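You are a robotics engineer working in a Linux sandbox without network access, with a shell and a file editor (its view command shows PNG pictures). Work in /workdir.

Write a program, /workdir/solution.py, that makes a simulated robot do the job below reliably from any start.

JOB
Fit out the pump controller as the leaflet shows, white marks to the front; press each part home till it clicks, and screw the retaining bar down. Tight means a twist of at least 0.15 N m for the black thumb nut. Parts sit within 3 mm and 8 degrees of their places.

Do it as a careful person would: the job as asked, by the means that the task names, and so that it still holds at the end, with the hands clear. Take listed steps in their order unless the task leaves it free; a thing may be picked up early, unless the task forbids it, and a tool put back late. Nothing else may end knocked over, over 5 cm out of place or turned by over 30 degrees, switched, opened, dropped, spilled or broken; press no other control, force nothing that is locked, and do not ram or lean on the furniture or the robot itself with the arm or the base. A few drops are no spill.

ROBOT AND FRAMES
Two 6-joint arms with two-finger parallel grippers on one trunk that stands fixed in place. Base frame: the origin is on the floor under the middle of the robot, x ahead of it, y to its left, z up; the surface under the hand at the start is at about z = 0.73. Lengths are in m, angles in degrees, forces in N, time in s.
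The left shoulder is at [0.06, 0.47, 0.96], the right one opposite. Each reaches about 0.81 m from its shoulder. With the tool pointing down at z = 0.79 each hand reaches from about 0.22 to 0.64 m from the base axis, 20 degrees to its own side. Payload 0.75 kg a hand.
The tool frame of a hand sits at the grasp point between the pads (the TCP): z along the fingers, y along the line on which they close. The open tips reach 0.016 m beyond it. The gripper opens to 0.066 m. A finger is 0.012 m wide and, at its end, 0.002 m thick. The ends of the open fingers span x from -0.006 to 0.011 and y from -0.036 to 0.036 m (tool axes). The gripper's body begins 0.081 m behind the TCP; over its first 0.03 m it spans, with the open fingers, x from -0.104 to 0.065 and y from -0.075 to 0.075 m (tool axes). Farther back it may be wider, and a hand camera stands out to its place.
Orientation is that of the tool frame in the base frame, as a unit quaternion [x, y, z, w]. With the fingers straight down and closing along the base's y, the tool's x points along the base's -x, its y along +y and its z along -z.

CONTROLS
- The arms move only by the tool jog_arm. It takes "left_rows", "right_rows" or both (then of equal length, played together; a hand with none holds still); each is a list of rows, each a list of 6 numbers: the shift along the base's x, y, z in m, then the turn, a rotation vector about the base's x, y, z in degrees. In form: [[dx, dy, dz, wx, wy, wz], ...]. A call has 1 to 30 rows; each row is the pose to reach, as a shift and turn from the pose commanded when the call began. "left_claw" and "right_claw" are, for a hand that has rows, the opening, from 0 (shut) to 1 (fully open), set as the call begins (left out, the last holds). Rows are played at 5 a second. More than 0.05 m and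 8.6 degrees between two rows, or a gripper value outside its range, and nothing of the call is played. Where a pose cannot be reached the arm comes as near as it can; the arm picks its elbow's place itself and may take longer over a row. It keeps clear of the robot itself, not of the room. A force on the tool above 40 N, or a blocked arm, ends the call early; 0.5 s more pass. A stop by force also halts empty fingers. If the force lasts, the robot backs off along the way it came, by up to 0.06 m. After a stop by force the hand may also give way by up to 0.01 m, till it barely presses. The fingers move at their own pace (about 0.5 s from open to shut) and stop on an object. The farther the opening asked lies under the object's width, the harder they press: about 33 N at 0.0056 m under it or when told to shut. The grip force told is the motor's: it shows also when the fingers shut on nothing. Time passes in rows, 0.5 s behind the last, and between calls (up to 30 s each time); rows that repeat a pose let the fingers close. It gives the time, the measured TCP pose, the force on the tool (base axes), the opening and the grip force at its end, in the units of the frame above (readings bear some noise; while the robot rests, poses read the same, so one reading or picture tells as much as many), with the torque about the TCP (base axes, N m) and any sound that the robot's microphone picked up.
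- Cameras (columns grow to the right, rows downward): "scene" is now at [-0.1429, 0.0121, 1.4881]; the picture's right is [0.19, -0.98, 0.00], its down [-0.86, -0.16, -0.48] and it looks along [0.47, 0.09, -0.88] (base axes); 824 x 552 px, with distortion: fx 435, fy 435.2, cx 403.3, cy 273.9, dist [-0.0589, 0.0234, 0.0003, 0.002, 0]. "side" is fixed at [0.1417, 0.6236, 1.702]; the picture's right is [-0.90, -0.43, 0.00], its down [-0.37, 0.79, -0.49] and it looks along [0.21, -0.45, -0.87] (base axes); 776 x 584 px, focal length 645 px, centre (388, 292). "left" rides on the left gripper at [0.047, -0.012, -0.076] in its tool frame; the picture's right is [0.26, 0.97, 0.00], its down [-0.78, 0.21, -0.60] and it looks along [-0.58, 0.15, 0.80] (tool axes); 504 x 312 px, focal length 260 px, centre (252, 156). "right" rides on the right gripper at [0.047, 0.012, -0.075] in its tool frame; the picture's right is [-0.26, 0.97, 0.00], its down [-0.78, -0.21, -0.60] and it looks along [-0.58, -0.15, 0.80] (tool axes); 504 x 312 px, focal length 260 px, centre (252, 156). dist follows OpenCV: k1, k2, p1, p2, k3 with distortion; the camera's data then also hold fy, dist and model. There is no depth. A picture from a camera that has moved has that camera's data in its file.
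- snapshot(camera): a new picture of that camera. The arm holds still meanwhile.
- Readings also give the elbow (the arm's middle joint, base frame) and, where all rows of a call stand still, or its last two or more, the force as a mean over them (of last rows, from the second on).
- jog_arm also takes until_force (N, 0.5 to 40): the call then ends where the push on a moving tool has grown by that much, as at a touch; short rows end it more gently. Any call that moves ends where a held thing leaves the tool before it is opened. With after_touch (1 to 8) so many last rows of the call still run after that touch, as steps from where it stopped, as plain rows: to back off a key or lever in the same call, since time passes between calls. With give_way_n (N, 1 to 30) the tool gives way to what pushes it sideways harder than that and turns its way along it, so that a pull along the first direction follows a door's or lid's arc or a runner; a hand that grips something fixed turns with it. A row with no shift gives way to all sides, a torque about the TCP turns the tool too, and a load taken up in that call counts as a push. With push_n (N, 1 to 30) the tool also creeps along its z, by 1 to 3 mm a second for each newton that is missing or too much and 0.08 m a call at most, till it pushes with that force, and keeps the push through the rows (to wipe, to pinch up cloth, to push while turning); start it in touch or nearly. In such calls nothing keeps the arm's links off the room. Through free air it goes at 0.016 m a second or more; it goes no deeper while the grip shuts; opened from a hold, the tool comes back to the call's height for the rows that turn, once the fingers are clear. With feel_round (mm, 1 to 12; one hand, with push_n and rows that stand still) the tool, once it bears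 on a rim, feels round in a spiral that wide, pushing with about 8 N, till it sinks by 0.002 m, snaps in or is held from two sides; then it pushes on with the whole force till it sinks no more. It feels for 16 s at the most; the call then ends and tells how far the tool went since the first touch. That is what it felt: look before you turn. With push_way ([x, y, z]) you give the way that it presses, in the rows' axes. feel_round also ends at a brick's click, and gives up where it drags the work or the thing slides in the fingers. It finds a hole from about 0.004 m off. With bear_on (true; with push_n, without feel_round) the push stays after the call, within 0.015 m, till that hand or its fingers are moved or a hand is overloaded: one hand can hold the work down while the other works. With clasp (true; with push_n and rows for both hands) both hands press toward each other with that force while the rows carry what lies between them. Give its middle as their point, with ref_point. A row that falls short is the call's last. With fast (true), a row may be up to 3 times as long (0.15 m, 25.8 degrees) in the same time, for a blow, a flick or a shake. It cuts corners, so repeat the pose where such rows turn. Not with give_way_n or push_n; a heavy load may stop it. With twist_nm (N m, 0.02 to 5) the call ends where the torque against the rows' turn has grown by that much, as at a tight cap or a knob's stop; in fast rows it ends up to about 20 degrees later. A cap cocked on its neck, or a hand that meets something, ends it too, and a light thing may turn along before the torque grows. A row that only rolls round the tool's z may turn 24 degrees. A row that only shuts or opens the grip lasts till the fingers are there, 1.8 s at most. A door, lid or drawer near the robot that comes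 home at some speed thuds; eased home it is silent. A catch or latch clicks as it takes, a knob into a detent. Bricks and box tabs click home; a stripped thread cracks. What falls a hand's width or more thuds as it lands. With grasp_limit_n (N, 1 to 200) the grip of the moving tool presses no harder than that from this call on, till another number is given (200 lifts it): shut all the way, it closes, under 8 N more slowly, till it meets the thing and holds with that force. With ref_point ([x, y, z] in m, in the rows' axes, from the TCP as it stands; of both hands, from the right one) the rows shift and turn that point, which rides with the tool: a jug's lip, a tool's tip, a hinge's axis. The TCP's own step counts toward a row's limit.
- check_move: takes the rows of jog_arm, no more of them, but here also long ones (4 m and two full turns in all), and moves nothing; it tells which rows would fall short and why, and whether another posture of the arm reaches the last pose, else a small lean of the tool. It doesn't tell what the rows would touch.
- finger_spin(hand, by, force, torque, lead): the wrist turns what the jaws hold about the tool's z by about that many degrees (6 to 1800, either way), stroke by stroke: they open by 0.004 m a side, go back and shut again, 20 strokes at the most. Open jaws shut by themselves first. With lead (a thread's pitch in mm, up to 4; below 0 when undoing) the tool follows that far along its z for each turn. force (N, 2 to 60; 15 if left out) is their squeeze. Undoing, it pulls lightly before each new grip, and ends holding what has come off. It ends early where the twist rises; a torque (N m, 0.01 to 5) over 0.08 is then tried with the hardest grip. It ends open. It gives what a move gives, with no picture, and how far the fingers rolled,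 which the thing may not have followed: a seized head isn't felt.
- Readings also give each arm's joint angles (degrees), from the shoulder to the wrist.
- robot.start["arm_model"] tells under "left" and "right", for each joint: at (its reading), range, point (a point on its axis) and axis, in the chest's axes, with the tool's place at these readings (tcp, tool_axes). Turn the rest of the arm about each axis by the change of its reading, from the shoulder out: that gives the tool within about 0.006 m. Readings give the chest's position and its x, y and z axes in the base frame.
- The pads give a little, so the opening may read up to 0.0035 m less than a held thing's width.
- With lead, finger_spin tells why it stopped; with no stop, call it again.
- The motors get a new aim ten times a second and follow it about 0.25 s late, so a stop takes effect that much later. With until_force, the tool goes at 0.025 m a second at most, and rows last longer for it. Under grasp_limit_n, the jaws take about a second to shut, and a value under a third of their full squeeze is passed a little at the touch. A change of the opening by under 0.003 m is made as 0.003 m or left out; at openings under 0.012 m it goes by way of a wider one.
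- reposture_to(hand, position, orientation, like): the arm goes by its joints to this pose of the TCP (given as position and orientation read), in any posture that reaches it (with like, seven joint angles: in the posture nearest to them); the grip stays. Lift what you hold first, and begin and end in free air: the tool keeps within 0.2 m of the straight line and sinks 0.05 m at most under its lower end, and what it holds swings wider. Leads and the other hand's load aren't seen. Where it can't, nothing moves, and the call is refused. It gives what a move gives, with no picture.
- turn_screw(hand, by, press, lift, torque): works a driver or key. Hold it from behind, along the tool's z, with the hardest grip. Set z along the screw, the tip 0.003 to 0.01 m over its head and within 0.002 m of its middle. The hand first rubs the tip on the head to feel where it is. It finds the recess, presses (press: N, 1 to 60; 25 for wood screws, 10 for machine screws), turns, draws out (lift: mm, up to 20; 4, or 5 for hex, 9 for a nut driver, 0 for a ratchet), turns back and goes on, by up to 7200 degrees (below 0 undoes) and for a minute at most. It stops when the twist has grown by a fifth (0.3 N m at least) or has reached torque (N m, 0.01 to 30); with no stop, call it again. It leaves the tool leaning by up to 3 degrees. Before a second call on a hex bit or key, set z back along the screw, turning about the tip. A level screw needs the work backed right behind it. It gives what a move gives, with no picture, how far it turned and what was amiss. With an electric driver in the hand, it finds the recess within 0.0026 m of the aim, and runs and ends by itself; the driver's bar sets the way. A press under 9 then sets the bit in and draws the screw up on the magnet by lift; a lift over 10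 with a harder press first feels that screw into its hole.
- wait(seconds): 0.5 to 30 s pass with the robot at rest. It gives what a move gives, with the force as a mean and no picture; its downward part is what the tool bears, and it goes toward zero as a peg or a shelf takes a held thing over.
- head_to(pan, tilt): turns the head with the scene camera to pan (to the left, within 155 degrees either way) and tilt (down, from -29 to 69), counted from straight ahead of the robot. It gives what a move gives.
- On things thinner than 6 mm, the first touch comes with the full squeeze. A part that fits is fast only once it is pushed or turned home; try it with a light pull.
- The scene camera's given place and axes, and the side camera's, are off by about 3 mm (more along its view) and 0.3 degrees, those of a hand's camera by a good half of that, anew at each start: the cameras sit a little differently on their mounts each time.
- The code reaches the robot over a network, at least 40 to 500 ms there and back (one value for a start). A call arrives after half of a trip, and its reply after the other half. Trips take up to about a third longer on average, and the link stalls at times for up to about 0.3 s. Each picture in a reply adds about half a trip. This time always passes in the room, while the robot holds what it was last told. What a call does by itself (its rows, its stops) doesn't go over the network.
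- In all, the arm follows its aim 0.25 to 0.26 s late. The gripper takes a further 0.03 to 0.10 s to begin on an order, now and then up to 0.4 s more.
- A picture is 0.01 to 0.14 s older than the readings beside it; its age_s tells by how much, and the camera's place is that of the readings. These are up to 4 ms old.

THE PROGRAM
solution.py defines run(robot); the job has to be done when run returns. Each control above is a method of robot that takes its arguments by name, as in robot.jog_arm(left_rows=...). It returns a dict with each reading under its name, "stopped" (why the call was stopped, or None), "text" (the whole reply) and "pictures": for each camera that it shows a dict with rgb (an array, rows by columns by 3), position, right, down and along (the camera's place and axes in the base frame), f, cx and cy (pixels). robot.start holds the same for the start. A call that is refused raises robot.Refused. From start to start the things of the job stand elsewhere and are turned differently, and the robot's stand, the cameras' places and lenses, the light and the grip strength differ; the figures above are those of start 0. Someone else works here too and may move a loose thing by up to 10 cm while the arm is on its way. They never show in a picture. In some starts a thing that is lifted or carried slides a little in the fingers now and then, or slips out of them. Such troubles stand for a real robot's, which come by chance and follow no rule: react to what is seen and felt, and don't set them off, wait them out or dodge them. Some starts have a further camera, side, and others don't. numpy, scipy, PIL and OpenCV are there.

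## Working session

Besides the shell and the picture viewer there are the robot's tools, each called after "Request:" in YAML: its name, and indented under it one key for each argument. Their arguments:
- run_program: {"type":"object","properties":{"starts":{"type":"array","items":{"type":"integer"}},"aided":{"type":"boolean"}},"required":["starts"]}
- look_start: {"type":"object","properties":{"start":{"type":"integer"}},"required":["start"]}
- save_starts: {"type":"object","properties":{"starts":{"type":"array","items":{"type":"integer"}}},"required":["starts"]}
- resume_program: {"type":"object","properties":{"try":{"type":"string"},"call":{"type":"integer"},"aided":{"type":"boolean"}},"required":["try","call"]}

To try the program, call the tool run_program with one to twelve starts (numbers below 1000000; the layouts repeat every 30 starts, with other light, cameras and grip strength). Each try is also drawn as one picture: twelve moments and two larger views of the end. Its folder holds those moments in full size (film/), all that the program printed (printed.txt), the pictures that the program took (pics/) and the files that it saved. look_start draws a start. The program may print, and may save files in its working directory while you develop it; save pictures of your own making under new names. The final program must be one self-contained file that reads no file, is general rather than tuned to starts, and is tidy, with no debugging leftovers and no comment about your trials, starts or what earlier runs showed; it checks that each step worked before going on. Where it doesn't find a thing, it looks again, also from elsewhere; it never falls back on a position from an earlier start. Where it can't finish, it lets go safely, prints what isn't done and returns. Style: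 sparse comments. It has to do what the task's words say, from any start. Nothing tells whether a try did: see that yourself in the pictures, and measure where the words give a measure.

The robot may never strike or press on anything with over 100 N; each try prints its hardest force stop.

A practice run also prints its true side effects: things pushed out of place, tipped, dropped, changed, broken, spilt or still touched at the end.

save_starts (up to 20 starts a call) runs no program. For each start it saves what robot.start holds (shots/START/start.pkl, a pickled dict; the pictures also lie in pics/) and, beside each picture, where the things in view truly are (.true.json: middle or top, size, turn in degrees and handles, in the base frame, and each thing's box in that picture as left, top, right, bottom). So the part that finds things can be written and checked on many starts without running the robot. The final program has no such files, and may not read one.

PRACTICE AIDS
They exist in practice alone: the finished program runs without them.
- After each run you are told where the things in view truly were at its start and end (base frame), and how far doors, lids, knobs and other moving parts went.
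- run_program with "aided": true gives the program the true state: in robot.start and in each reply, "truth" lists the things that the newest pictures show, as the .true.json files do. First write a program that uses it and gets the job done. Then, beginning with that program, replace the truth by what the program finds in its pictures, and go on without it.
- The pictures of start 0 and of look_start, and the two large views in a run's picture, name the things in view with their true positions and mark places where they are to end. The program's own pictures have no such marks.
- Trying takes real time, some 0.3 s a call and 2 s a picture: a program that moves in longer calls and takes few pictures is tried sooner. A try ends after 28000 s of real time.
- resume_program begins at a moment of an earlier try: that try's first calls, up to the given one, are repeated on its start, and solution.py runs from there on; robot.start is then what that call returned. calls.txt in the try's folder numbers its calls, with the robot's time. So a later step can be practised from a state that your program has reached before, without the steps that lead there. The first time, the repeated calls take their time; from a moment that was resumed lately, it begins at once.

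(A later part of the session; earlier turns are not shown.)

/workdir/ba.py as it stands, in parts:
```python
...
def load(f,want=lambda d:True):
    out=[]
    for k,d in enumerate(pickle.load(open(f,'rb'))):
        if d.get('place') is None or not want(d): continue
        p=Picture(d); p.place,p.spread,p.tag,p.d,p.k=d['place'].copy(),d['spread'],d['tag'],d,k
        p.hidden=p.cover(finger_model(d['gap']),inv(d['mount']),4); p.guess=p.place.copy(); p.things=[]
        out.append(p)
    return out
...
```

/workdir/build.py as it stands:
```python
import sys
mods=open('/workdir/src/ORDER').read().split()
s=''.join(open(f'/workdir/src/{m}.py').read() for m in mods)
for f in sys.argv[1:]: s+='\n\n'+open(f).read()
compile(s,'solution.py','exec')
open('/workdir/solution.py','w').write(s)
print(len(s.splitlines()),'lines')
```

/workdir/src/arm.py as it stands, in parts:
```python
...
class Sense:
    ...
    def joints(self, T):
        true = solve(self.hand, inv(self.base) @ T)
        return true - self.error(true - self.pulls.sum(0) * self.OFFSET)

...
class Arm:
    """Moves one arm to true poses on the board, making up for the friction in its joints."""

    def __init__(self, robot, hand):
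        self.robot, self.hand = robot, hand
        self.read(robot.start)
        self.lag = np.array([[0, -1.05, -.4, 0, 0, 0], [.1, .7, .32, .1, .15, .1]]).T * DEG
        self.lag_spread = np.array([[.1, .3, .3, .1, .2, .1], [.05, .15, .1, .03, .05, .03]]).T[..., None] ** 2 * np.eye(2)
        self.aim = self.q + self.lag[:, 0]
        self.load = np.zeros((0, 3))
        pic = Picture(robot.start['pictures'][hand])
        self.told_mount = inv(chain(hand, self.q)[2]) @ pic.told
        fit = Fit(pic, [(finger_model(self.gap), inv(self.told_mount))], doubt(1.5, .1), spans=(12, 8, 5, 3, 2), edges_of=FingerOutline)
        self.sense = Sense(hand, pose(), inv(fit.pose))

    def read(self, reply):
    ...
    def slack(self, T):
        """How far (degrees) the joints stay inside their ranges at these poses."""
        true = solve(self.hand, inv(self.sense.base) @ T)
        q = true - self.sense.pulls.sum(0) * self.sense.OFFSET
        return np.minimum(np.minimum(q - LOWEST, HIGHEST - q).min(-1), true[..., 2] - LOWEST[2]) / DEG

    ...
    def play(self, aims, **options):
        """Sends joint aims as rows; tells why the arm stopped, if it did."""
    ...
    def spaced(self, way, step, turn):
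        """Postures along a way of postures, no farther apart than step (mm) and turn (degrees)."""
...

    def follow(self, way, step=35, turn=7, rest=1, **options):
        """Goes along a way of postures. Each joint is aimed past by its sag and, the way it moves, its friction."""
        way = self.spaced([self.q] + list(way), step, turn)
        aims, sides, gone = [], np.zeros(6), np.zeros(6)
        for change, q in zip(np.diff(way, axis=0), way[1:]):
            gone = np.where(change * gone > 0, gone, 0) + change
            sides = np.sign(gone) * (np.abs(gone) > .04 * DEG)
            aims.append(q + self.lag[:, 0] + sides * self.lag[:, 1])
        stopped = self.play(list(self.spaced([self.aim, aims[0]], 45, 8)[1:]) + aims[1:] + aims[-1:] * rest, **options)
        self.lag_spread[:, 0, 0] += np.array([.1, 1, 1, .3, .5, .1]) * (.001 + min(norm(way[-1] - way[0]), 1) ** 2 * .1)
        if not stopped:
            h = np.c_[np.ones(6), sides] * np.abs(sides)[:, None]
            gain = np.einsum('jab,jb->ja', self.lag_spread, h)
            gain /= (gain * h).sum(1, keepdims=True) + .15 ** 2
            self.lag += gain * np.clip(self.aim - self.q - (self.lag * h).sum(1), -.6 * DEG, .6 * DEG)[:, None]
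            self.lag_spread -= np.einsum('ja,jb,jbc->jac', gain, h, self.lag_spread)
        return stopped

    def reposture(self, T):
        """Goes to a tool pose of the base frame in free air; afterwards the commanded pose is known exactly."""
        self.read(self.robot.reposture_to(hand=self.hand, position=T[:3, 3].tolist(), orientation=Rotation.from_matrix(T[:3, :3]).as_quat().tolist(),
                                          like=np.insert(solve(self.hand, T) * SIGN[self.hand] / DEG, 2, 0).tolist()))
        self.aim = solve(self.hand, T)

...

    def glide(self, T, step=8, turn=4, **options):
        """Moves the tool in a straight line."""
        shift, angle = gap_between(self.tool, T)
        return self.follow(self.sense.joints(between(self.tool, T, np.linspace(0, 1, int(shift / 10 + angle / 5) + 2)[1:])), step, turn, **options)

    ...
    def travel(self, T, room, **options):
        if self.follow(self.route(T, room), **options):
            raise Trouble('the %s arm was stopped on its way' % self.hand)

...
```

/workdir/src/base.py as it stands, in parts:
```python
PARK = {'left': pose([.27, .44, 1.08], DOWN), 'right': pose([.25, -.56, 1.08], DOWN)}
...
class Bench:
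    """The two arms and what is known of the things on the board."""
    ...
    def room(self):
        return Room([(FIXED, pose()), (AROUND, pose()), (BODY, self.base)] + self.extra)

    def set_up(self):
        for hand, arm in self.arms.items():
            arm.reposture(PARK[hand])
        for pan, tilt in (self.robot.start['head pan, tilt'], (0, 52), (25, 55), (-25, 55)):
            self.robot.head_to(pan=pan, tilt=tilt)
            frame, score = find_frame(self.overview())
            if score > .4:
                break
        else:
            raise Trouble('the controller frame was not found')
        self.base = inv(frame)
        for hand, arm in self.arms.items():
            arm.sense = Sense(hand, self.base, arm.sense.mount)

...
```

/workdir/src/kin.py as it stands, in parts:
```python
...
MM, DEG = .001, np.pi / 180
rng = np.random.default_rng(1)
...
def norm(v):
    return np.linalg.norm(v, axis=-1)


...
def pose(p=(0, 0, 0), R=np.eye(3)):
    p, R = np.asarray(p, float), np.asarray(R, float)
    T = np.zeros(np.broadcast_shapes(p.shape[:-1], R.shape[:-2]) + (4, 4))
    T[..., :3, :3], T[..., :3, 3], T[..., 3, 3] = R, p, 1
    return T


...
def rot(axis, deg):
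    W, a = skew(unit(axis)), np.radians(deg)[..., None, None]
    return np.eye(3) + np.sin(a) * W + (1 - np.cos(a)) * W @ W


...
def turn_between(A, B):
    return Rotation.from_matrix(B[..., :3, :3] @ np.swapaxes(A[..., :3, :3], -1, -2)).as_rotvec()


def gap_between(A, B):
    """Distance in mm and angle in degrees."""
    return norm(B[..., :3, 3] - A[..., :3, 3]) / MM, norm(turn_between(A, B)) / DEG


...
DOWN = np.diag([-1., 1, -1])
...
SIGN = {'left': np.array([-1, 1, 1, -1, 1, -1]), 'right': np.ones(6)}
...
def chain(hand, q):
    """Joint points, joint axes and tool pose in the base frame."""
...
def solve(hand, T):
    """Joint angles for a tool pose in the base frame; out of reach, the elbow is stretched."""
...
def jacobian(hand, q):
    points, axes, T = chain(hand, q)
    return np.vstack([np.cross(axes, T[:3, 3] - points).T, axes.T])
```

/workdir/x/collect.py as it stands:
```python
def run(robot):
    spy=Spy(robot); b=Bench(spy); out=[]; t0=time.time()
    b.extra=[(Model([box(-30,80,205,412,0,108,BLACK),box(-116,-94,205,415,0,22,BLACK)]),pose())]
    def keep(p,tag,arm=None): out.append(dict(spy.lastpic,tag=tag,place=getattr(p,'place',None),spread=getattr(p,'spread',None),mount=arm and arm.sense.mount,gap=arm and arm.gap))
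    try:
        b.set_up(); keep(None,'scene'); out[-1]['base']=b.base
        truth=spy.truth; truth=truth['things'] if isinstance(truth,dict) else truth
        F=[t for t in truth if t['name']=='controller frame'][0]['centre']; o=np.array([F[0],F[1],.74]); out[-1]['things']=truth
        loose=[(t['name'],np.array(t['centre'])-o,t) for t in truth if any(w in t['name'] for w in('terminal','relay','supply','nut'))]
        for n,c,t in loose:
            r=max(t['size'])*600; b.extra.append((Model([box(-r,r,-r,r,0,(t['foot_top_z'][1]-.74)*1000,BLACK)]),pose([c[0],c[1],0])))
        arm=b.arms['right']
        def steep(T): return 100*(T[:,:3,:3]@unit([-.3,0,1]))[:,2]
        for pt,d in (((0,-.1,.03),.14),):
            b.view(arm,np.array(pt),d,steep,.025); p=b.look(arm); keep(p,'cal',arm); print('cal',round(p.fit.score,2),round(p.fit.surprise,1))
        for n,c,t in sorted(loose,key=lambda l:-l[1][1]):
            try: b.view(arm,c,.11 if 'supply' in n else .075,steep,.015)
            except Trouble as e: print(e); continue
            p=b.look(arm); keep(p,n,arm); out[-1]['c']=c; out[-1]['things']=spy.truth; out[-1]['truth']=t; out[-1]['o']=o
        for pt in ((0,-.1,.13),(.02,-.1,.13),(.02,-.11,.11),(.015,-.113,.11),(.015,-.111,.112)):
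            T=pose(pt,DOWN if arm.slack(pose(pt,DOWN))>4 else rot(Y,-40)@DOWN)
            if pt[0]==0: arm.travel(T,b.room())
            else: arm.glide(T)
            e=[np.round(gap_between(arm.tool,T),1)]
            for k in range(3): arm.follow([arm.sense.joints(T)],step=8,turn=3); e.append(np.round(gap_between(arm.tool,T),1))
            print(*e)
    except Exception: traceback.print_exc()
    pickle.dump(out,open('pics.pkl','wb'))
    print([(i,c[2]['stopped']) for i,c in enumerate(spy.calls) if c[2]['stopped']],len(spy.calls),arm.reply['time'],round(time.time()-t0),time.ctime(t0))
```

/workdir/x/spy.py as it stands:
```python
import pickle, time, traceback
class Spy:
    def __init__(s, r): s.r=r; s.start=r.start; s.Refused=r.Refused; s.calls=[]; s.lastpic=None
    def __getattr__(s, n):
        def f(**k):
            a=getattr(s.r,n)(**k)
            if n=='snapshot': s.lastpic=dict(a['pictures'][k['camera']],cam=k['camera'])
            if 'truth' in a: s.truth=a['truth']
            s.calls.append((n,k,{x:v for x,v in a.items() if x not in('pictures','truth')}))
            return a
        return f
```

```bash
cd /workdir; cat > t.py <<'E'
from devlib import *
R={}
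for s in (9,14):
    D=pickle.load(open(f'runs/011_start{s}/servo.pkl','rb')); R[s]=[]
    for k in range(22):
        S=D[10*k+2:10*k+10]; r=[]
        for d in S:
            A,B=chain('right',d['aims'][-1])[2],chain('right',d['q'])[2]; r.append(np.r_[(B-A)[:3,3]/MM,turn_between(A,B)/DEG])
        r=np.array(r); r-=r.mean(0); R[s].append(r)
        if k in(1,5,8) and s==9:
            for d,x in zip(S,r):
                A,B=chain('right',d['a0'])[2],chain('right',d['aims'][-1])[2]
                print(f"{d['tag']:7s}",x.round(2),'cmd',np.r_[(B-A)[:3,3]/MM,turn_between(A,B)/DEG].round(2))
            print()
    R[s]=np.array(R[s]); print(R[s].std(0).round(2))
    print('successive corr',[round(np.corrcoef(R[s][:,i,:3].ravel(),R[s][:,i+1,:3].ravel())[0,1],2) for i in range(7)])
print('between starts',[round(np.corrcoef(R[9][:,i,:3].ravel(),R[14][:,i,:3].ravel())[0,1],2) for i in range(8)])
E
python t.py
```

```text
fresh0  [-1.7  -1.27 -2.07  0.    0.52 -0.11] cmd [ 0.3   1.28  0.91  0.05 -0.2   0.11]
fresh1  [-0.31 -0.71  0.58 -0.14 -0.14 -0.24] cmd [ 0.01 -2.7   0.42 -0.06  0.02 -0.36]
fresh2  [-0.89  0.12 -1.05 -0.07  0.44 -0.32] cmd [ 0.19 -0.75 -2.46 -0.08  0.21 -0.04]
small0  [-0.92 -0.4  -1.31 -0.24  0.46 -0.3 ] cmd [ 2.17  0.24  2.93  0.16 -0.83 -0.03]
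small1  [ 0.94  1.16  1.12  0.29 -0.38  0.14] cmd [ 0.88 -1.07  2.48 -0.05 -0.52 -0.24]
small2  [ 0.87  0.39  0.5   0.02 -0.3   0.2 ] cmd [ 0.96 -0.66  1.59 -0.04 -0.38 -0.1 ]
same    [ 0.93  0.3   0.92  0.04 -0.3   0.3 ] cmd [0. 0. 0. 0. 0. 0.]
same    [ 1.08  0.41  1.31  0.11 -0.29  0.34] cmd [0. 0. 0. 0. 0. 0.]

fresh0  [ 0.59  0.32 -0.82  0.21  0.02  0.13] cmd [ 0.94 -0.84 -0.27  0.04  0.03 -0.23]
fresh1  [-0.49  0.67 -0.12 -0.02 -0.02 -0.07] cmd [-1.16  1.    0.54  0.03 -0.14  0.35]
fresh2  [ 0.71  0.42 -0.17 -0.05 -0.04  0.24] cmd [ 0.74  1.61  0.81  0.23 -0.08  0.15]
small0  [ 0.58 -0.32  0.16  0.18 -0.14 -0.25] cmd [-1.24  0.88  0.19  0.17  0.07 -0.1 ]
small1  [0.74 0.5  0.96 0.15 0.02 0.03] cmd [-1.94 -0.31 -1.69 -0.06  0.31 -0.01]
small2  [-0.36 -0.26  0.03 -0.11 -0.02  0.01] cmd [-1.59  0.17 -1.12  0.12  0.23 -0.17]
same    [-0.59 -0.58  0.17 -0.23 -0.    0.08] cmd [0. 0. 0. 0. 0. 0.]
same    [-1.17 -0.76 -0.21 -0.14  0.17 -0.16] cmd [0. 0. 0. 0. 0. 0.]

fresh0  [-0.08  0.79  1.41  0.13  0.04  0.14] cmd [ 0.4   0.09  2.29  0.25 -0.29 -0.11]
fresh1  [ 0.23  0.73 -1.97 -0.04 -0.01 -0.42] cmd [ 0.9  -0.38 -1.24  0.24  0.11 -0.15]
fresh2  [-1.62 -0.23 -2.67 -0.19  0.39  0.03] cmd [-1.29  1.38 -2.34 -0.52  0.    0.39]
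small0  [-1.64 -0.95 -1.55 -0.14  0.34 -0.04] cmd [ 0.12  2.54  1.45  0.12 -0.38  0.1 ]
small1  [ 0.18 -0.16  0.34 -0.08 -0.01  0.32] cmd [ 0.55  0.98  2.08  0.13 -0.39  0.1 ]
small2  [ 0.57 -0.24 -0.38  0.07 -0.09  0.01] cmd [ 1.1   0.76  2.3   0.09 -0.53 -0.01]
same    [ 0.87 -0.05  1.73  0.14 -0.23 -0.04] cmd [0. 0. 0. 0. 0. 0.]
same    [ 1.48  0.11  3.09  0.1  -0.43  0.01] cmd [0. 0. 0. 0. 0. 0.]

[[0.7  0.81 1.27 0.16 0.2  0.12]
 [0.62 0.58 0.78 0.14 0.14 0.16]
 [0.56 0.56 1.06 0.17 0.2  0.14]
 [0.65 0.54 1.03 0.19 0.21 0.19]
 [0.43 0.53 0.64 0.13 0.16 0.16]
 [0.4  0.41 0.55 0.11 0.11 0.1 ]
 [0.52 0.54 0.93 0.15 0.18 0.16]
 [0.73 0.6  1.35 0.13 0.19 0.14]]
successive corr [np.float64(-0.1), np.float64(-0.01), np.float64(0.59), np.float64(-0.38), np.float64(0.12), np.float64(0.46), np.float64(0.8)]
[[0.65 0.7  0.92 0.15 0.16 0.11]
 [0.46 0.53 0.59 0.12 0.14 0.21]
 [0.67 0.34 0.63 0.13 0.16 0.12]
 [0.53 0.53 0.64 0.15 0.15 0.15]
 [0.52 0.35 0.59 0.09 0.14 0.14]
 [0.33 0.41 0.25 0.11 0.09 0.13]
 [0.43 0.37 0.55 0.14 0.13 0.14]
 [0.68 0.5  0.89 0.15 0.17 0.17]]
successive corr [np.float64(-0.06), np.float64(-0.24), np.float64(0.39), np.float64(-0.01), np.float64(0.11), np.float64(0.42), np.float64(0.82)]
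between starts [np.float64(0.62), np.float64(0.04), np.float64(0.51), np.float64(0.52), np.float64(0.29), np.float64(0.32), np.float64(0.72), np.float64(0.74)]
```

```bash
cd /workdir; cat > t.py <<'E'
from devlib import *
for s in (9,14):
    D=pickle.load(open(f'runs/011_start{s}/servo.pkl','rb')); L=[];T=[]
    for k in range(22):
        S=D[10*k+2:10*k+10]
        l=np.array([(d['aims'][-1]-d['q'])/DEG for d in S]); t=np.array([jacobian('right',d['q']).T@np.r_[d['f'],d['t']] for d in S])
        L.append(l-l.mean(0)); T.append(t-t.mean(0))
    L=np.vstack(L);T=np.vstack(T); print(L.std(0),T.std(0)); print(np.corrcoef(L.T,T.T)[:6].round(2))
    # sag model
    rows=[]
    for k in range(22):
        far,w=D[10*k],D[10*k+1]; S=D[10*k+2:10*k+8]
        sf=np.sign(far['aims'][-2]-far['aims'][-3]); s_=np.sign(S[0]['aims'][-1]-S[0]['aims'][0])
        rows+=[(far['q'],sf*(np.abs(far['aims'][-1]-far['a0'])>3*DEG),(far['aims'][-1]-far['q'])/DEG)]+[(d['q'],s_,(d['aims'][-1]-d['q'])/DEG) for d in S[:4]]
    Q,Sd,Lg=map(np.array,zip(*rows)); P,A,Tl=chain('right',Q)
    lever=lambda j,p: np.einsum('nk,nk->n',np.cross(A[:,j],p-P[:,j]),np.tile(-Z,(len(Q),1)))
    for j in range(6):
        g=np.c_[lever(j,P[:,2])*(j<2),lever(j,P[:,3])*(j<3),lever(j,Tl[:,:3,3])]; m=Sd[:,j]!=0
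        H=np.c_[np.ones(len(Q)),g,Sd[:,j]]; c=np.linalg.lstsq(H[m],Lg[m,j],rcond=1e-6)[0]; G=g@c[1:4]
        H2=np.c_[H,Sd[:,j]*np.abs(G)]; c2=np.linalg.lstsq(H2[m],Lg[m,j],rcond=1e-6)[0]
        print(j,c.round(2),(H@c-Lg[:,j])[m].std().round(3),c2.round(2),(H2@c2-Lg[:,j])[m].std().round(3))
E
python t.py
```

```text
[0.072 0.127 0.177 0.144 0.165 0.196] [0.373 0.471 0.876 0.132 0.538 0.03 ]
[[ 1.    0.13 -0.15 -0.39  0.19  0.27 -0.12  0.01 -0.01 -0.   -0.06  0.15]
 [ 0.13  1.   -0.51 -0.01  0.52 -0.05 -0.16 -0.18 -0.07 -0.09 -0.05  0.  ]
 [-0.15 -0.51  1.   -0.07 -0.6   0.08 -0.02 -0.23 -0.22 -0.17 -0.15 -0.01]
 [-0.39 -0.01 -0.07  1.    0.05 -0.54  0.15 -0.13 -0.12 -0.24 -0.11 -0.08]
 [ 0.19  0.52 -0.6   0.05  1.   -0.01  0.07 -0.2  -0.24 -0.11 -0.28  0.07]
 [ 0.27 -0.05  0.08 -0.54 -0.01  1.   -0.02  0.09  0.07  0.01  0.05 -0.22]]
0 [-0.01  0.    0.    0.    0.08] 0.123 [-0.01  0.    0.    0.    0.08  0.  ] 0.123
1 [-1.29 -6.67  3.32 -0.24  0.76] 0.21 [ 0.02  0.11 -2.06 -0.35  1.   -0.78] 0.152
2 [ 0.42  0.   -2.56 -0.64  0.37] 0.241 [ 0.37  0.   -2.26 -0.77  0.66 -0.31] 0.241
3 [-0.01 -0.    0.   -2.39  0.15] 0.158 [ 0.   -0.   -0.   -2.44  0.08  0.57] 0.152
4 [-0.03 -0.    0.   -1.25  0.17] 0.182 [-0.03  0.   -0.   -1.06  0.16  0.38] 0.182
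5 [-0.04  0.    0.   -0.    0.12] 0.234 [-0.04  0.    0.   -0.    0.12  0.  ] 0.234
[0.067 0.111 0.175 0.128 0.145 0.185] [0.282 0.478 0.741 0.107 0.43  0.029]
[[ 1.    0.12 -0.09 -0.46  0.08  0.25  0.04  0.01  0.01 -0.02 -0.03  0.12]
 [ 0.12  1.   -0.71 -0.16  0.67  0.05  0.05 -0.13 -0.01  0.1   0.04 -0.01]
 [-0.09 -0.71  1.    0.05 -0.69  0.03 -0.03 -0.13 -0.17 -0.08 -0.17  0.  ]
 [-0.46 -0.16  0.05  1.    0.03 -0.44 -0.19 -0.02 -0.08 -0.2  -0.06 -0.01]
 [ 0.08  0.67 -0.69  0.03  1.   -0.05  0.11 -0.15 -0.15  0.08 -0.18  0.01]
 [ 0.25  0.05  0.03 -0.44 -0.05  1.    0.09  0.06  0.02  0.12  0.04 -0.22]]
0 [-0.01  0.    0.    0.    0.07] 0.097 [-0.01  0.    0.    0.    0.07  0.  ] 0.097
1 [-0.94 -5.59  2.55 -0.6   0.71] 0.156 [-0.97 -5.64  2.61 -0.59  0.72 -0.08] 0.156
2 [ 0.28  0.   -2.08 -0.64  0.37] 0.222 [ 0.17 -0.   -1.34 -1.    1.17 -1.02] 0.216
3 [-0.01 -0.    0.   -2.17  0.13] 0.153 [-0.01 -0.    0.   -2.17  0.13  0.03] 0.153
4 [-0.01  0.    0.   -1.42  0.12] 0.182 [-0.01  0.   -0.   -1.62  0.14 -0.36] 0.182
5 [ 0.   0.   0.  -0.   0.1] 0.211 [ 0.   0.   0.  -0.   0.1  0. ] 0.211
```

```bash
cd /workdir; cat > x/servo.py <<'E'
def run(robot):
    spy=Spy(robot); b=Bench(spy); out=[]
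    for h,arm in b.arms.items(): arm.reposture(PARK[h])
    h='right'; arm=b.arms[h]
    for p in ([.4,-.1,.93],[.3,-.3,.93],[.5,-.3,.93]):
        T=pose(p,DOWN); arm.reposture(T); q=solve(h,T); s=np.array([1,1,-1,1,1,1]); e=np.eye(6)[5]*DEG
        for mode in range(3):
            L=[]; t0=arm.reply['time']
            for k in range(8):
                g=q+rng.normal(size=6)*.15*DEG; back=g-s*np.array([1,2.4,1.5,1,1,1])*DEG
                if mode==0: arm.play([back,back]); arm.reposture(chain(h,g)[2])
                if mode==1: arm.play([back,back,g,g])
                if mode==2: arm.play([back,back]+[back+(g-back)*u for u in(.3,.55,.75,.9,1,1)])
                A,B=chain(h,g)[2],chain(h,arm.q)[2]; L.append(np.r_[(B-A)[:3,3]/MM,turn_between(A,B)/DEG])
            print(mode,np.mean(L,0).round(1),np.std(L,0).round(2),round((arm.reply['time']-t0)/8,1))
E
python build.py x/spy.py x/servo.py
```

```text
941 lines
```

Request:
run_program:
  starts: [9]

```text
start 9: the program ran to its end; ended at 173 s after 101 calls; force stops 0; side effects: none; picture: runs/012_start9/film.png
truly, at the start (base frame, m): retaining bar middle [0.287, 0.31, 0.756], turned -90.0 degrees; red plug-in card middle [0.417, 0.264, 0.793], turned -90.0 degrees; yellow plug-in card middle [0.417, 0.399, 0.793], turned -90.0 degrees; blue plug-in card middle [0.417, 0.311, 0.793], turned 90.0 degrees; black plug-in card middle [0.417, 0.219, 0.793], turned -90.0 degrees; orange plug-in card middle [0.417, 0.354, 0.793], turned -90.0 degrees; supply module middle [0.551, -0.354, 0.755], turned 0.0 degrees; amber relay middle [0.418, -0.231, 0.75], turned 46.0 degrees; amber relay middle [0.45, -0.342, 0.75], turned 163.0 degrees; green terminal plug middle [0.259, -0.165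, 0.748], turned -62.0 degrees; grey terminal plug middle [0.278, -0.094, 0.748], turned 84.0 degrees; black thumb nut middle [0.243, -0.056, 0.747], turned 83.0 degrees; black thumb nut middle [0.275, -0.227, 0.747], turned -179.0 degrees; controller frame middle [0.392, 0.0, 0.807], turned -90.0 degrees; controller kit board middle [0.362, 0.0, 0.745], turned -90.0 degrees; controller leaflet middle [0.707, 0.228, 0.863], turned -90.0 degrees
truly, at the end (base frame, m): retaining bar middle [0.287, 0.31, 0.756], turned -90.0 degrees; red plug-in card middle [0.417, 0.264, 0.793], turned -90.0 degrees; yellow plug-in card middle [0.417, 0.399, 0.793], turned -90.0 degrees; blue plug-in card middle [0.417, 0.311, 0.793], turned 90.0 degrees; black plug-in card middle [0.417, 0.219, 0.793], turned -90.0 degrees; orange plug-in card middle [0.417, 0.354, 0.793], turned -90.0 degrees; supply module middle [0.551, -0.354, 0.755], turned 0.0 degrees; amber relay middle [0.418, -0.231, 0.75], turned 46.0 degrees; amber relay middle [0.45, -0.342, 0.75], turned 163.0 degrees; green terminal plug middle [0.259, -0.165, 0.748], turned -62.0 degrees; grey terminal plug middle [0.278, -0.094, 0.748], turned 84.0 degrees; black thumb nut middle [0.243, -0.056, 0.747], turned 83.0 degrees; black thumb nut middle [0.275, -0.227, 0.747], turned -179.0 degrees; yellow measuring lead middle [0.662, -0.472, 0.732]; blue measuring lead middle [0.661, -0.525, 0.732]; controller frame middle [0.392, 0.0, 0.807], turned -90.0 degrees
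0 [-2.  -3.2 -7.4 -0.8  0.6  0.2] [0.11 0.21 0.22 0.09 0.11 0.08] 2.5
1 [-1.9 -3.6 -7.7 -0.8  0.6  0.1] [0.45 0.5  0.55 0.09 0.07 0.07] 1.7
2 [-1.1 -3.4 -7.8 -0.9  0.7  0.1] [0.7  0.56 0.32 0.13 0.11 0.13] 2.5
0 [-3.1 -3.4 -4.7 -0.5  0.6  0.1] [0.29 0.15 0.17 0.18 0.11 0.09] 2.5
1 [-3.3 -3.7 -4.6 -0.6  0.7 -0.1] [0.64 0.7  0.65 0.13 0.12 0.08] 1.7
2 [-3.1 -3.4 -4.8 -0.4  0.6  0. ] [0.4  0.36 0.21 0.1  0.08 0.16] 2.5
0 [-3.4 -2.3 -6.8 -0.5  0.9  0.2] [0.29 0.53 0.17 0.14 0.08 0.17] 2.5
1 [-3.6 -1.7 -7.1 -0.5  0.9  0.2] [0.6  0.83 0.31 0.09 0.08 0.14] 1.7
2 [-3.3 -2.7 -6.8 -0.5  0.8  0.1] [0.21 0.29 0.38 0.12 0.08 0.12] 2.5
```

```bash
cd /workdir; cat > t.py <<'E'
from devlib import *
rows=[]
for s in (9,14):
    D=pickle.load(open(f'runs/011_start{s}/servo.pkl','rb'))
    for k in range(22):
        far,w=D[10*k],D[10*k+1]; S=D[10*k+2:10*k+8]
        sf=np.sign(far['aims'][-2]-far['aims'][-3]); s_=np.sign(S[0]['aims'][-1]-S[0]['aims'][0])
        rows+=[(far['q'],sf*(np.abs(far['aims'][-1]-far['a0'])>3*DEG),(far['aims'][-1]-far['q'])/DEG,s)]*2+[(d['q'],s_,(d['aims'][-1]-d['q'])/DEG,s) for d in S[:4]]
Q,Sd,Lg,St=map(np.array,zip(*rows)); P,A,Tl=chain('right',Q)
lever=lambda j,p: np.einsum('nk,nk->n',np.cross(A[:,j],p-P[:,j]),np.tile(-Z,(len(Q),1)))
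for j in range(6):
    m=Sd[:,j]!=0
    for name,g in dict(tcp=lever(j,Tl[:,:3,3])[:,None],two=np.c_[lever(j,P[:,3]),lever(j,Tl[:,:3,3])],mid=lever(j,.3*Tl[:,:3,3]+.7*P[:,3])[:,None]).items():
        H=np.c_[g,Sd[:,j],Sd[:,j]*np.abs(g[:,0])]; c=np.linalg.lstsq(H[m],Lg[m,j],rcond=1e-6)[0]
        H2=np.c_[H,np.ones(len(H))]; c2=np.linalg.lstsq(H2[m],Lg[m,j],rcond=1e-6)[0]
        print(j,name,c.round(2),(H@c-Lg[:,j])[m].std().round(3),c2.round(2),(H2@c2-Lg[:,j])[m].std().round(3),np.abs(g[:,0]).mean().round(2))
E
python t.py
```

```text
0 tcp [0.   0.07 0.  ] 0.116 [ 0.    0.07  0.   -0.01] 0.116 0.0
0 two [0.   0.   0.07 0.  ] 0.116 [ 0.   -0.    0.07  0.   -0.01] 0.116 0.0
0 mid [0.   0.07 0.  ] 0.116 [ 0.    0.07  0.   -0.01] 0.116 0.0
1 tcp [-2.26  0.04  1.56] 0.179 [-2.46  0.02  1.6   0.09] 0.178 0.45
1 two [-1.78 -0.5   0.08  1.48] 0.15 [-1.87 -0.62  0.08  1.49  0.1 ] 0.149 0.44
1 mid [-2.29  0.04  1.55] 0.151 [-2.56  0.05  1.56  0.12] 0.15 0.44
2 tcp [-1.65  0.55 -0.53] 0.241 [-0.98  0.52 -0.43 -0.2 ] 0.238 0.29
2 two [-0.92 -0.81  0.82 -1.51] 0.236 [-2.27 -0.82  0.66 -0.98  0.39] 0.235 0.28
2 mid [-1.73  0.75 -1.28] 0.236 [-3.1   0.78 -1.38  0.39] 0.234 0.28
3 tcp [-2.37  0.1   0.85] 0.153 [-2.37  0.1   0.85  0.  ] 0.153 0.05
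3 two [ 0.   -2.41  0.14  0.  ] 0.156 [ 0.   -2.4   0.14  0.   -0.  ] 0.156 0.0
3 mid [-7.91  0.1   2.84] 0.153 [-7.92  0.1   2.84  0.  ] 0.153 0.02
4 tcp [-1.45  0.16 -0.29] 0.184 [-1.36  0.15 -0.07 -0.02] 0.184 0.04
4 two [ 0.   -1.32  0.15  0.  ] 0.184 [ 0.   -1.33  0.15  0.   -0.02] 0.184 0.0
4 mid [-4.82  0.16 -0.97] 0.184 [-4.54  0.15 -0.25 -0.02] 0.184 0.01
5 tcp [-0.    0.13  0.  ] 0.222 [-0.    0.13  0.   -0.02] 0.222 0.0
5 two [0.   0.   0.13 0.  ] 0.222 [ 0.    0.    0.13  0.   -0.02] 0.222 0.0
5 mid [-0.    0.13  0.  ] 0.222 [-0.    0.13 -0.   -0.02] 0.222 0.0
```

```bash
cd /workdir; python - <<'E'
s=open('src/arm.py').read()
a=s.index("        self.lag = np.array([[0, -1.05"); b=s.index("        self.load = np.zeros")
s=s[:a]+"""        self.lag, self.lag_spread = np.zeros((6, 2)), self.LAG_DOUBT.copy()
        self.aim = self.aim_for(self.q, 0)
"""+s[b:]
s=s.replace('''making up for the friction in its joints."""
''','''making up for the sag and the friction of its joints."""
    SAG, FRICTION, DRAG = np.array([[0, 2.29, 1.73, 7.9, 4.8, 0], [.07, .04, .39, .1, .15, .13], [0, 1.55, 0, 2.8, 0, 0]]) * DEG
    LAG_DOUBT = np.array([[.03, .12, .15, .08, .1, .05], [.04, .12, .1, .05, .06, .05]]).T[..., None] ** 2 * np.eye(2)
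''')
a=s.index("    def follow("); b=s.index("    def glide(")
s=s[:a]+'''    def aim_for(self, q, sides):
        """The aim that brings each joint to q when it comes there upward (1) or downward (-1)."""
        points, axes, T = chain(self.hand, q)
        lever = np.cross(axes, .3 * T[:3, 3] + .7 * points[3] - points)[:, 2]
        return q + self.SAG * lever + self.lag[:, 0] + sides * (self.FRICTION + self.DRAG * np.abs(lever) + self.lag[:, 1])

    def learn_lag(self, sides, gone, noise):
        self.lag_spread += (self.LAG_DOUBT - self.lag_spread) * min(.03 + gone, .6)
        miss = self.aim - self.aim_for(self.q, sides)
        if np.abs(miss).max() < .8 * DEG:
            h = np.c_[np.ones(6), sides] * np.abs(sides)[:, None]
            gain = np.einsum('jab,jb->ja', self.lag_spread, h)
            gain /= (gain * h).sum(1, keepdims=True) + noise ** 2
            limit = 3 * DEG * np.sqrt(self.LAG_DOUBT.sum(-1))
            self.lag = np.clip(self.lag + gain * miss[:, None], -limit, limit)
            self.lag_spread -= np.einsum('ja,jb,jbc->jac', gain, h, self.lag_spread)

    def follow(self, way, step=35, turn=7, rest=1, **options):
        """Goes along a way of postures."""
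        way = self.spaced([self.q] + list(way), step, turn)
        aims, gone = [], np.zeros(6)
        for change, q in zip(np.diff(way, axis=0), way[1:]):
            gone = np.where(change * gone > 0, gone, 0) + change
            aims.append(self.aim_for(q, np.sign(gone) * (np.abs(gone) > .04 * DEG)))
        stopped = self.play(list(self.spaced([self.aim, aims[0]], 45, 8)[1:]) + aims[1:] + aims[-1:] * rest, **options)
        if not stopped:
            self.learn_lag(np.sign(gone) * (np.abs(gone) > .3 * DEG), norm(way[-1] - way[0]), .2)
        return stopped

    def reposture(self, aim):
        """Goes to a joint aim in free air, more exactly than by rows."""
        T = chain(self.hand, aim)[2]
        self.read(self.robot.reposture_to(hand=self.hand, position=T[:3, 3].tolist(), orientation=Rotation.from_matrix(T[:3, :3]).as_quat().tolist(),
                                          like=np.insert(aim * SIGN[self.hand] / DEG, 2, 0).tolist()))
        self.aim = aim

    def settle(self, T, within=1., tries=4, weights=(1, 1, 1)):
        """Corrects the pose in free air until it is off by less than `within` mm."""
        for left in range(tries, -1, -1):
            off = norm((self.tool - T)[:3, 3] * weights) / MM
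            if not left or (off < within and gap_between(self.tool, T)[1] < .25 + .3 * within):
                return off
            goal = self.sense.joints(T)
            sides = np.sign(goal - self.q) * (np.abs(goal - self.q) > .025 * DEG)
            try:
                self.reposture(self.aim_for(goal, sides))
                self.learn_lag(sides, 0, .06)
            except self.robot.Refused as why:
                print('refused', why)
                self.follow([goal], step=8, turn=3)

'''+s[b:]
open('src/arm.py','w').write(s)
s=open('src/base.py').read()
s=s.replace("arm.reposture(PARK[hand])","arm.reposture(solve(hand, PARK[hand]))")
open('src/base.py','w').write(s)
s=open('x/collect.py').read()
s=s.replace("F=[t for t in truth if t['name']=='controller frame'][0]['centre']; o=np.array([F[0],F[1],.74])","F=[t for t in robot.start['truth'] if t['name']=='controller frame'][0]['centre']; o=np.array([F[0],F[1],.74])")
a=s.index("        for pt in ((0,-.1,.13)"); b=s.index("    except Exception")
s=s[:a]+'''        for pt in ((0,-.25,.1),(.02,-.25,.1),(.02,-.26,.08),(-.1,-.3,.09),(-.1,-.3,.08),(-.101,-.302,.08)):
            T=pose(pt,DOWN if arm.slack(pose(pt,DOWN))>4 else rot(Y,-30)@DOWN)
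            arm.travel(T,b.room())
            e=[np.round(gap_between(arm.tool,T),1)]
            for k in range(3): arm.settle(T,0,1); e.append(np.round(gap_between(arm.tool,T),1))
            print(*e)
'''+s[b:]
open('x/collect.py','w').write(s)
E
python build.py x/spy.py x/collect.py; python - <<'E'
import pickle
st=pickle.load(open('/workdir/runs/010_start8/pics.pkl','rb')); print(type(st[0]['things']))
E
```

```text
974 lines
<class 'list'>
```

Request:
run_program:
  starts: [3,4,12,13,18]
  aided: true

```text
start 3: the program ran to its end; ended at 56 s after 44 calls; force stops 0; side effects: none; picture: runs/013_start3/film.png
truly, at the start (base frame, m): retaining bar middle [0.487, 0.31, 0.756], turned -90.0 degrees; red plug-in card middle [0.617, 0.264, 0.793], turned -90.0 degrees; yellow plug-in card middle [0.617, 0.399, 0.793], turned -90.0 degrees; blue plug-in card middle [0.617, 0.311, 0.793], turned 90.0 degrees; black plug-in card middle [0.617, 0.219, 0.793], turned -90.0 degrees; orange plug-in card middle [0.617, 0.354, 0.793], turned -90.0 degrees; supply module middle [0.679, -0.38, 0.772], turned -64.0 degrees; amber relay middle [0.619, -0.247, 0.75], turned -77.0 degrees; amber relay middle [0.549, -0.248, 0.75], turned 151.0 degrees; green terminal plug middle [0.478, -0.088, 0.748], turned 125.0 degrees; grey terminal plug middle [0.439, -0.289, 0.748], turned -85.0 degrees; black thumb nut middle [0.505, -0.318, 0.747], turned -95.0 degrees; black thumb nut middle [0.564, -0.35, 0.747], turned -34.0 degrees; controller frame middle [0.592, 0.0, 0.807], turned -90.0 degrees; controller kit board middle [0.562, 0.0, 0.745], turned -90.0 degrees
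truly, at the end (base frame, m): retaining bar middle [0.487, 0.31, 0.756], turned -90.0 degrees; red plug-in card middle [0.617, 0.264, 0.793], turned -90.0 degrees; yellow plug-in card middle [0.617, 0.399, 0.793], turned -90.0 degrees; blue plug-in card middle [0.617, 0.311, 0.793], turned 90.0 degrees; black plug-in card middle [0.617, 0.219, 0.793], turned -90.0 degrees; orange plug-in card middle [0.617, 0.354, 0.793], turned -90.0 degrees; supply module middle [0.679, -0.38, 0.772], turned -64.0 degrees; amber relay middle [0.619, -0.247, 0.75], turned -77.0 degrees; amber relay middle [0.549, -0.248, 0.75], turned 151.0 degrees; green terminal plug middle [0.478, -0.088, 0.748], turned 125.0 degrees; grey terminal plug middle [0.439, -0.289, 0.748], turned -85.0 degrees; black thumb nut middle [0.505, -0.318, 0.747], turned -95.0 degrees; black thumb nut middle [0.564, -0.35, 0.747], turned -34.0 degrees; controller frame middle [0.592, 0.0, 0.807], turned -90.0 degrees; controller kit board middle [0.562, 0.0, 0.745], turned -90.0 degrees; yellow measuring lead middle [0.862, -0.472, 0.732]
cal 0.61 2.2
[1.5 0.1] [0.8 0.1] [0.9 0.1] [0.9 0.2]
[1.4 0.3] [1.9 0.6] [0.8 0.4] [0.7 0.4]
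[4.6 0.4] [2.4 0.5] [1.6 0.3] [1.  0.2]
[1.6 0.1] [0.8 0.1] [0.6 0.1] [0.2 0.1]
[1.5 0.2] [0.6 0.3] [1.1 0.2] [1.1 0.3]
[0.7 0.4] [0.8 0.2] [1.5 0.3] [1.4 0.3]
[] 44 55.6 53 Mon Dec 28 13:18:55 2026

start 4: the program ran to its end; ended at 53 s after 44 calls; force stops 0; side effects: none; picture: runs/013_start4/film.png
truly, at the start (base frame, m): retaining bar middle [0.287, 0.41, 0.756], turned -90.0 degrees; red plug-in card middle [0.417, 0.364, 0.793], turned -90.0 degrees; yellow plug-in card middle [0.417, 0.499, 0.793], turned -90.0 degrees; blue plug-in card middle [0.417, 0.411, 0.793], turned 90.0 degrees; black plug-in card middle [0.417, 0.319, 0.793], turned -90.0 degrees; orange plug-in card middle [0.417, 0.454, 0.793], turned -90.0 degrees; supply module middle [0.371, -0.352, 0.758], turned -90.0 degrees; amber relay middle [0.456, -0.175, 0.75], turned -105.0 degrees; amber relay middle [0.382, -0.266, 0.75], turned -112.0 degrees; green terminal plug middle [0.277, -0.076, 0.748], turned -146.0 degrees; grey terminal plug middle [0.402, -0.131, 0.748], turned 123.0 degrees; black thumb nut middle [0.314, -0.178, 0.747], turned 71.0 degrees; black thumb nut middle [0.254, -0.224, 0.747], turned -110.0 degrees; controller frame middle [0.392, 0.1, 0.807], turned -90.0 degrees; controller kit board middle [0.362, 0.1, 0.745], turned -90.0 degrees; controller leaflet middle [0.707, 0.328, 0.863], turned -90.0 degrees
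truly, at the end (base frame, m): retaining bar middle [0.287, 0.41, 0.756], turned -90.0 degrees; red plug-in card middle [0.417, 0.364, 0.793], turned -90.0 degrees; yellow plug-in card middle [0.417, 0.499, 0.793], turned -90.0 degrees; blue plug-in card middle [0.417, 0.411, 0.793], turned 90.0 degrees; black plug-in card middle [0.417, 0.319, 0.793], turned -90.0 degrees; orange plug-in card middle [0.417, 0.454, 0.793], turned -90.0 degrees; supply module middle [0.371, -0.352, 0.758], turned -90.0 degrees; amber relay middle [0.456, -0.175, 0.75], turned -105.0 degrees; amber relay middle [0.382, -0.266, 0.75], turned -112.0 degrees; green terminal plug middle [0.277, -0.076, 0.748], turned -146.0 degrees; grey terminal plug middle [0.402, -0.131, 0.748], turned 123.0 degrees; black thumb nut middle [0.314, -0.178, 0.747], turned 71.0 degrees; black thumb nut middle [0.254, -0.224, 0.747], turned -110.0 degrees; controller frame middle [0.392, 0.1, 0.807], turned -90.0 degrees; controller kit board middle [0.362, 0.1, 0.745], turned -90.0 degrees; yellow measuring lead middle [0.662, -0.372, 0.732]
cal 0.7 0.1
[2.6 0.4] [1.3 0.2] [1.5 0.4] [1.2 0.4]
[2.2 0.3] [0.4 0.3] [1.  0.3] [1.5 0.2]
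[0.7 0.1] [0.7 0.2] [0.9 0.3] [1.  0.4]
[0.8 0.2] [0.6 0.3] [0.9 0.2] [0.5 0.2]
[1.4 0.2] [0.3 0.1] [1.1 0.3] [0.4 0.1]
[0.9 0. ] [0.8 0. ] [0.9 0.1] [1.5 0.1]
[] 44 52.5 52 Mon Dec 28 13:18:55 2026

start 12: the program ran to its end; ended at 65 s after 44 calls; force stops 0; side effects: none; picture: runs/013_start12/film.png
truly, at the start (base frame, m): retaining bar middle [0.287, 0.36, 0.756], turned -90.0 degrees; red plug-in card middle [0.417, 0.314, 0.793], turned -90.0 degrees; yellow plug-in card middle [0.417, 0.449, 0.793], turned -90.0 degrees; blue plug-in card middle [0.417, 0.361, 0.793], turned 90.0 degrees; black plug-in card middle [0.417, 0.269, 0.793], turned -90.0 degrees; orange plug-in card middle [0.417, 0.404, 0.793], turned -90.0 degrees; supply module middle [0.288, -0.332, 0.76], turned -83.0 degrees; amber relay middle [0.412, -0.19, 0.75], turned -26.0 degrees; amber relay middle [0.376, -0.252, 0.762], turned 104.0 degrees; green terminal plug middle [0.259, -0.114, 0.748], turned -35.0 degrees; grey terminal plug middle [0.247, -0.072, 0.748], turned -155.0 degrees; black thumb nut middle [0.418, -0.285, 0.747], turned -65.0 degrees; black thumb nut middle [0.256, -0.258, 0.747], turned 153.0 degrees; controller frame middle [0.392, 0.05, 0.807], turned -90.0 degrees; controller kit board middle [0.362, 0.05, 0.745], turned -90.0 degrees
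truly, at the end (base frame, m): retaining bar middle [0.287, 0.36, 0.756], turned -90.0 degrees; red plug-in card middle [0.417, 0.314, 0.793], turned -90.0 degrees; yellow plug-in card middle [0.417, 0.449, 0.793], turned -90.0 degrees; blue plug-in card middle [0.417, 0.361, 0.793], turned 90.0 degrees; black plug-in card middle [0.417, 0.269, 0.793], turned -90.0 degrees; orange plug-in card middle [0.417, 0.404, 0.793], turned -90.0 degrees; supply module middle [0.288, -0.332, 0.76], turned -83.0 degrees; amber relay middle [0.412, -0.19, 0.75], turned -26.0 degrees; amber relay middle [0.376, -0.252, 0.762], turned 104.0 degrees; green terminal plug middle [0.259, -0.114, 0.748], turned -35.0 degrees; grey terminal plug middle [0.247, -0.072, 0.748], turned -155.0 degrees; black thumb nut middle [0.418, -0.285, 0.747], turned -65.0 degrees; black thumb nut middle [0.256, -0.258, 0.747], turned 153.0 degrees; controller frame middle [0.392, 0.05, 0.807], turned -90.0 degrees; controller kit board middle [0.362, 0.05, 0.745], turned -90.0 degrees; yellow measuring lead middle [0.662, -0.422, 0.732]
cal 0.67 1.1
[0.7 0.3] [0.6 0.3] [0.5 0.2] [0.8 0.3]
[2.6 0.3] [3.1 0.5] [2.5 0.3] [1.2 0.4]
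[1.4 0.2] [1.4 0.2] [1.  0.2] [0.8 0.2]
[1.2 0.2] [1.3 0.2] [0.4 0.2] [1.2 0.3]
[3.  0.2] [0.9 0.1] [0.8 0.1] [0.7 0.2]
[1.6 0.2] [0.2 0.2] [0.2 0.2] [0.4 0.2]
[] 44 64.5 56 Mon Dec 28 13:19:07 2026

start 13: the program ran to its end; ended at 56 s after 44 calls; force stops 0; side effects: none; picture: runs/013_start13/film.png
truly, at the start (base frame, m): retaining bar middle [0.287, 0.41, 0.756], turned -90.0 degrees; red plug-in card middle [0.417, 0.364, 0.793], turned -90.0 degrees; yellow plug-in card middle [0.417, 0.499, 0.793], turned -90.0 degrees; blue plug-in card middle [0.417, 0.411, 0.793], turned 90.0 degrees; black plug-in card middle [0.417, 0.319, 0.793], turned -90.0 degrees; orange plug-in card middle [0.417, 0.454, 0.793], turned -90.0 degrees; supply module middle [0.41, -0.366, 0.756], turned -90.0 degrees; amber relay middle [0.453, -0.245, 0.75], turned 71.0 degrees; amber relay middle [0.268, -0.098, 0.75], turned 105.0 degrees; green terminal plug middle [0.251, 0.014, 0.748], turned 15.0 degrees; grey terminal plug middle [0.27, -0.215, 0.748], turned -23.0 degrees; black thumb nut middle [0.337, -0.147, 0.747], turned 81.0 degrees; black thumb nut middle [0.33, -0.219, 0.747], turned 29.0 degrees; controller frame middle [0.392, 0.1, 0.807], turned -90.0 degrees; controller kit board middle [0.362, 0.1, 0.745], turned -90.0 degrees; controller leaflet middle [0.707, 0.328, 0.863], turned -90.0 degrees
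truly, at the end (base frame, m): retaining bar middle [0.287, 0.41, 0.756], turned -90.0 degrees; red plug-in card middle [0.417, 0.364, 0.793], turned -90.0 degrees; yellow plug-in card middle [0.417, 0.499, 0.793], turned -90.0 degrees; blue plug-in card middle [0.417, 0.411, 0.793], turned 90.0 degrees; black plug-in card middle [0.417, 0.319, 0.793], turned -90.0 degrees; orange plug-in card middle [0.417, 0.454, 0.793], turned -90.0 degrees; supply module middle [0.41, -0.366, 0.756], turned -90.0 degrees; amber relay middle [0.453, -0.245, 0.75], turned 71.0 degrees; amber relay middle [0.268, -0.098, 0.75], turned 105.0 degrees; green terminal plug middle [0.251, 0.014, 0.748], turned 15.0 degrees; grey terminal plug middle [0.27, -0.215, 0.748], turned -23.0 degrees; black thumb nut middle [0.337, -0.147, 0.747], turned 81.0 degrees; black thumb nut middle [0.33, -0.219, 0.747], turned 29.0 degrees; controller frame middle [0.392, 0.1, 0.807], turned -90.0 degrees; controller kit board middle [0.362, 0.1, 0.745], turned -90.0 degrees; yellow measuring lead middle [0.662, -0.372, 0.732]
cal 0.71 4.8
[2.2 0.4] [1.  0.2] [0.9 0.2] [0.7 0.2]
[0.7 0.1] [0.8 0.2] [0.9 0.2] [0.7 0.2]
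[2.  0.1] [0.9 0.1] [0.7 0.3] [0.7 0.3]
[2.7 0.3] [1.5 0.2] [1.2 0.2] [1.7 0.4]
[1.  0.3] [0.8 0.3] [0.7 0.2] [1.4 0.3]
[0.7 0.1] [0.9 0.3] [0.7 0.2] [0.4 0.2]
[] 44 55.5 55 Mon Dec 28 13:18:54 2026

start 18: the program ran to its end; ended at 57 s after 44 calls; force stops 0; side effects: none; picture: runs/013_start18/film.png
truly, at the start (base frame, m): retaining bar middle [0.287, 0.41, 0.756], turned -90.0 degrees; red plug-in card middle [0.417, 0.364, 0.793], turned -90.0 degrees; yellow plug-in card middle [0.417, 0.499, 0.793], turned -90.0 degrees; blue plug-in card middle [0.417, 0.411, 0.793], turned 90.0 degrees; black plug-in card middle [0.417, 0.319, 0.793], turned -90.0 degrees; orange plug-in card middle [0.417, 0.454, 0.793], turned -90.0 degrees; supply module middle [0.54, -0.261, 0.758], turned 0.0 degrees; amber relay middle [0.318, -0.13, 0.75], turned 170.0 degrees; amber relay middle [0.375, -0.252, 0.75], turned -43.0 degrees; green terminal plug middle [0.405, -0.171, 0.748], turned 37.0 degrees; grey terminal plug middle [0.282, 0.023, 0.748], turned 115.0 degrees; black thumb nut middle [0.327, -0.195, 0.747], turned 10.0 degrees; black thumb nut middle [0.252, -0.169, 0.747], turned -151.0 degrees; controller frame middle [0.392, 0.1, 0.807], turned -90.0 degrees; controller kit board middle [0.362, 0.1, 0.745], turned -90.0 degrees; controller leaflet middle [0.707, 0.328, 0.863], turned -90.0 degrees
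truly, at the end (base frame, m): retaining bar middle [0.287, 0.41, 0.756], turned -90.0 degrees; red plug-in card middle [0.417, 0.364, 0.793], turned -90.0 degrees; yellow plug-in card middle [0.417, 0.499, 0.793], turned -90.0 degrees; blue plug-in card middle [0.417, 0.411, 0.793], turned 90.0 degrees; black plug-in card middle [0.417, 0.319, 0.793], turned -90.0 degrees; orange plug-in card middle [0.417, 0.454, 0.793], turned -90.0 degrees; supply module middle [0.54, -0.261, 0.758], turned 0.0 degrees; amber relay middle [0.318, -0.13, 0.75], turned 170.0 degrees; amber relay middle [0.375, -0.252, 0.75], turned -43.0 degrees; green terminal plug middle [0.405, -0.171, 0.748], turned 37.0 degrees; grey terminal plug middle [0.282, 0.023, 0.748], turned 115.0 degrees; black thumb nut middle [0.327, -0.195, 0.747], turned 10.0 degrees; black thumb nut middle [0.252, -0.169, 0.747], turned -151.0 degrees; controller frame middle [0.392, 0.1, 0.807], turned -90.0 degrees; controller kit board middle [0.362, 0.1, 0.745], turned -90.0 degrees; yellow measuring lead middle [0.662, -0.372, 0.732]
cal 0.73 3.0
[2.9 0.3] [1.2 0.3] [2.1 0.2] [0.9 0.1]
[2.8 0.2] [0.5 0.1] [2.4 0. ] [0.6 0. ]
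[1.7 0.3] [1.1 0.3] [0.9 0.1] [0.8 0.2]
[3.8 0.2] [1.7 0.1] [1.2 0.1] [0.8 0.3]
[2.5 0.4] [0.7 0.3] [1.3 0.2] [2.  0.3]
[0.7 0.2] [1.1 0.4] [1.  0.2] [1.3 0.3]
[] 44 56.8 55 Mon Dec 28 13:18:55 2026
```

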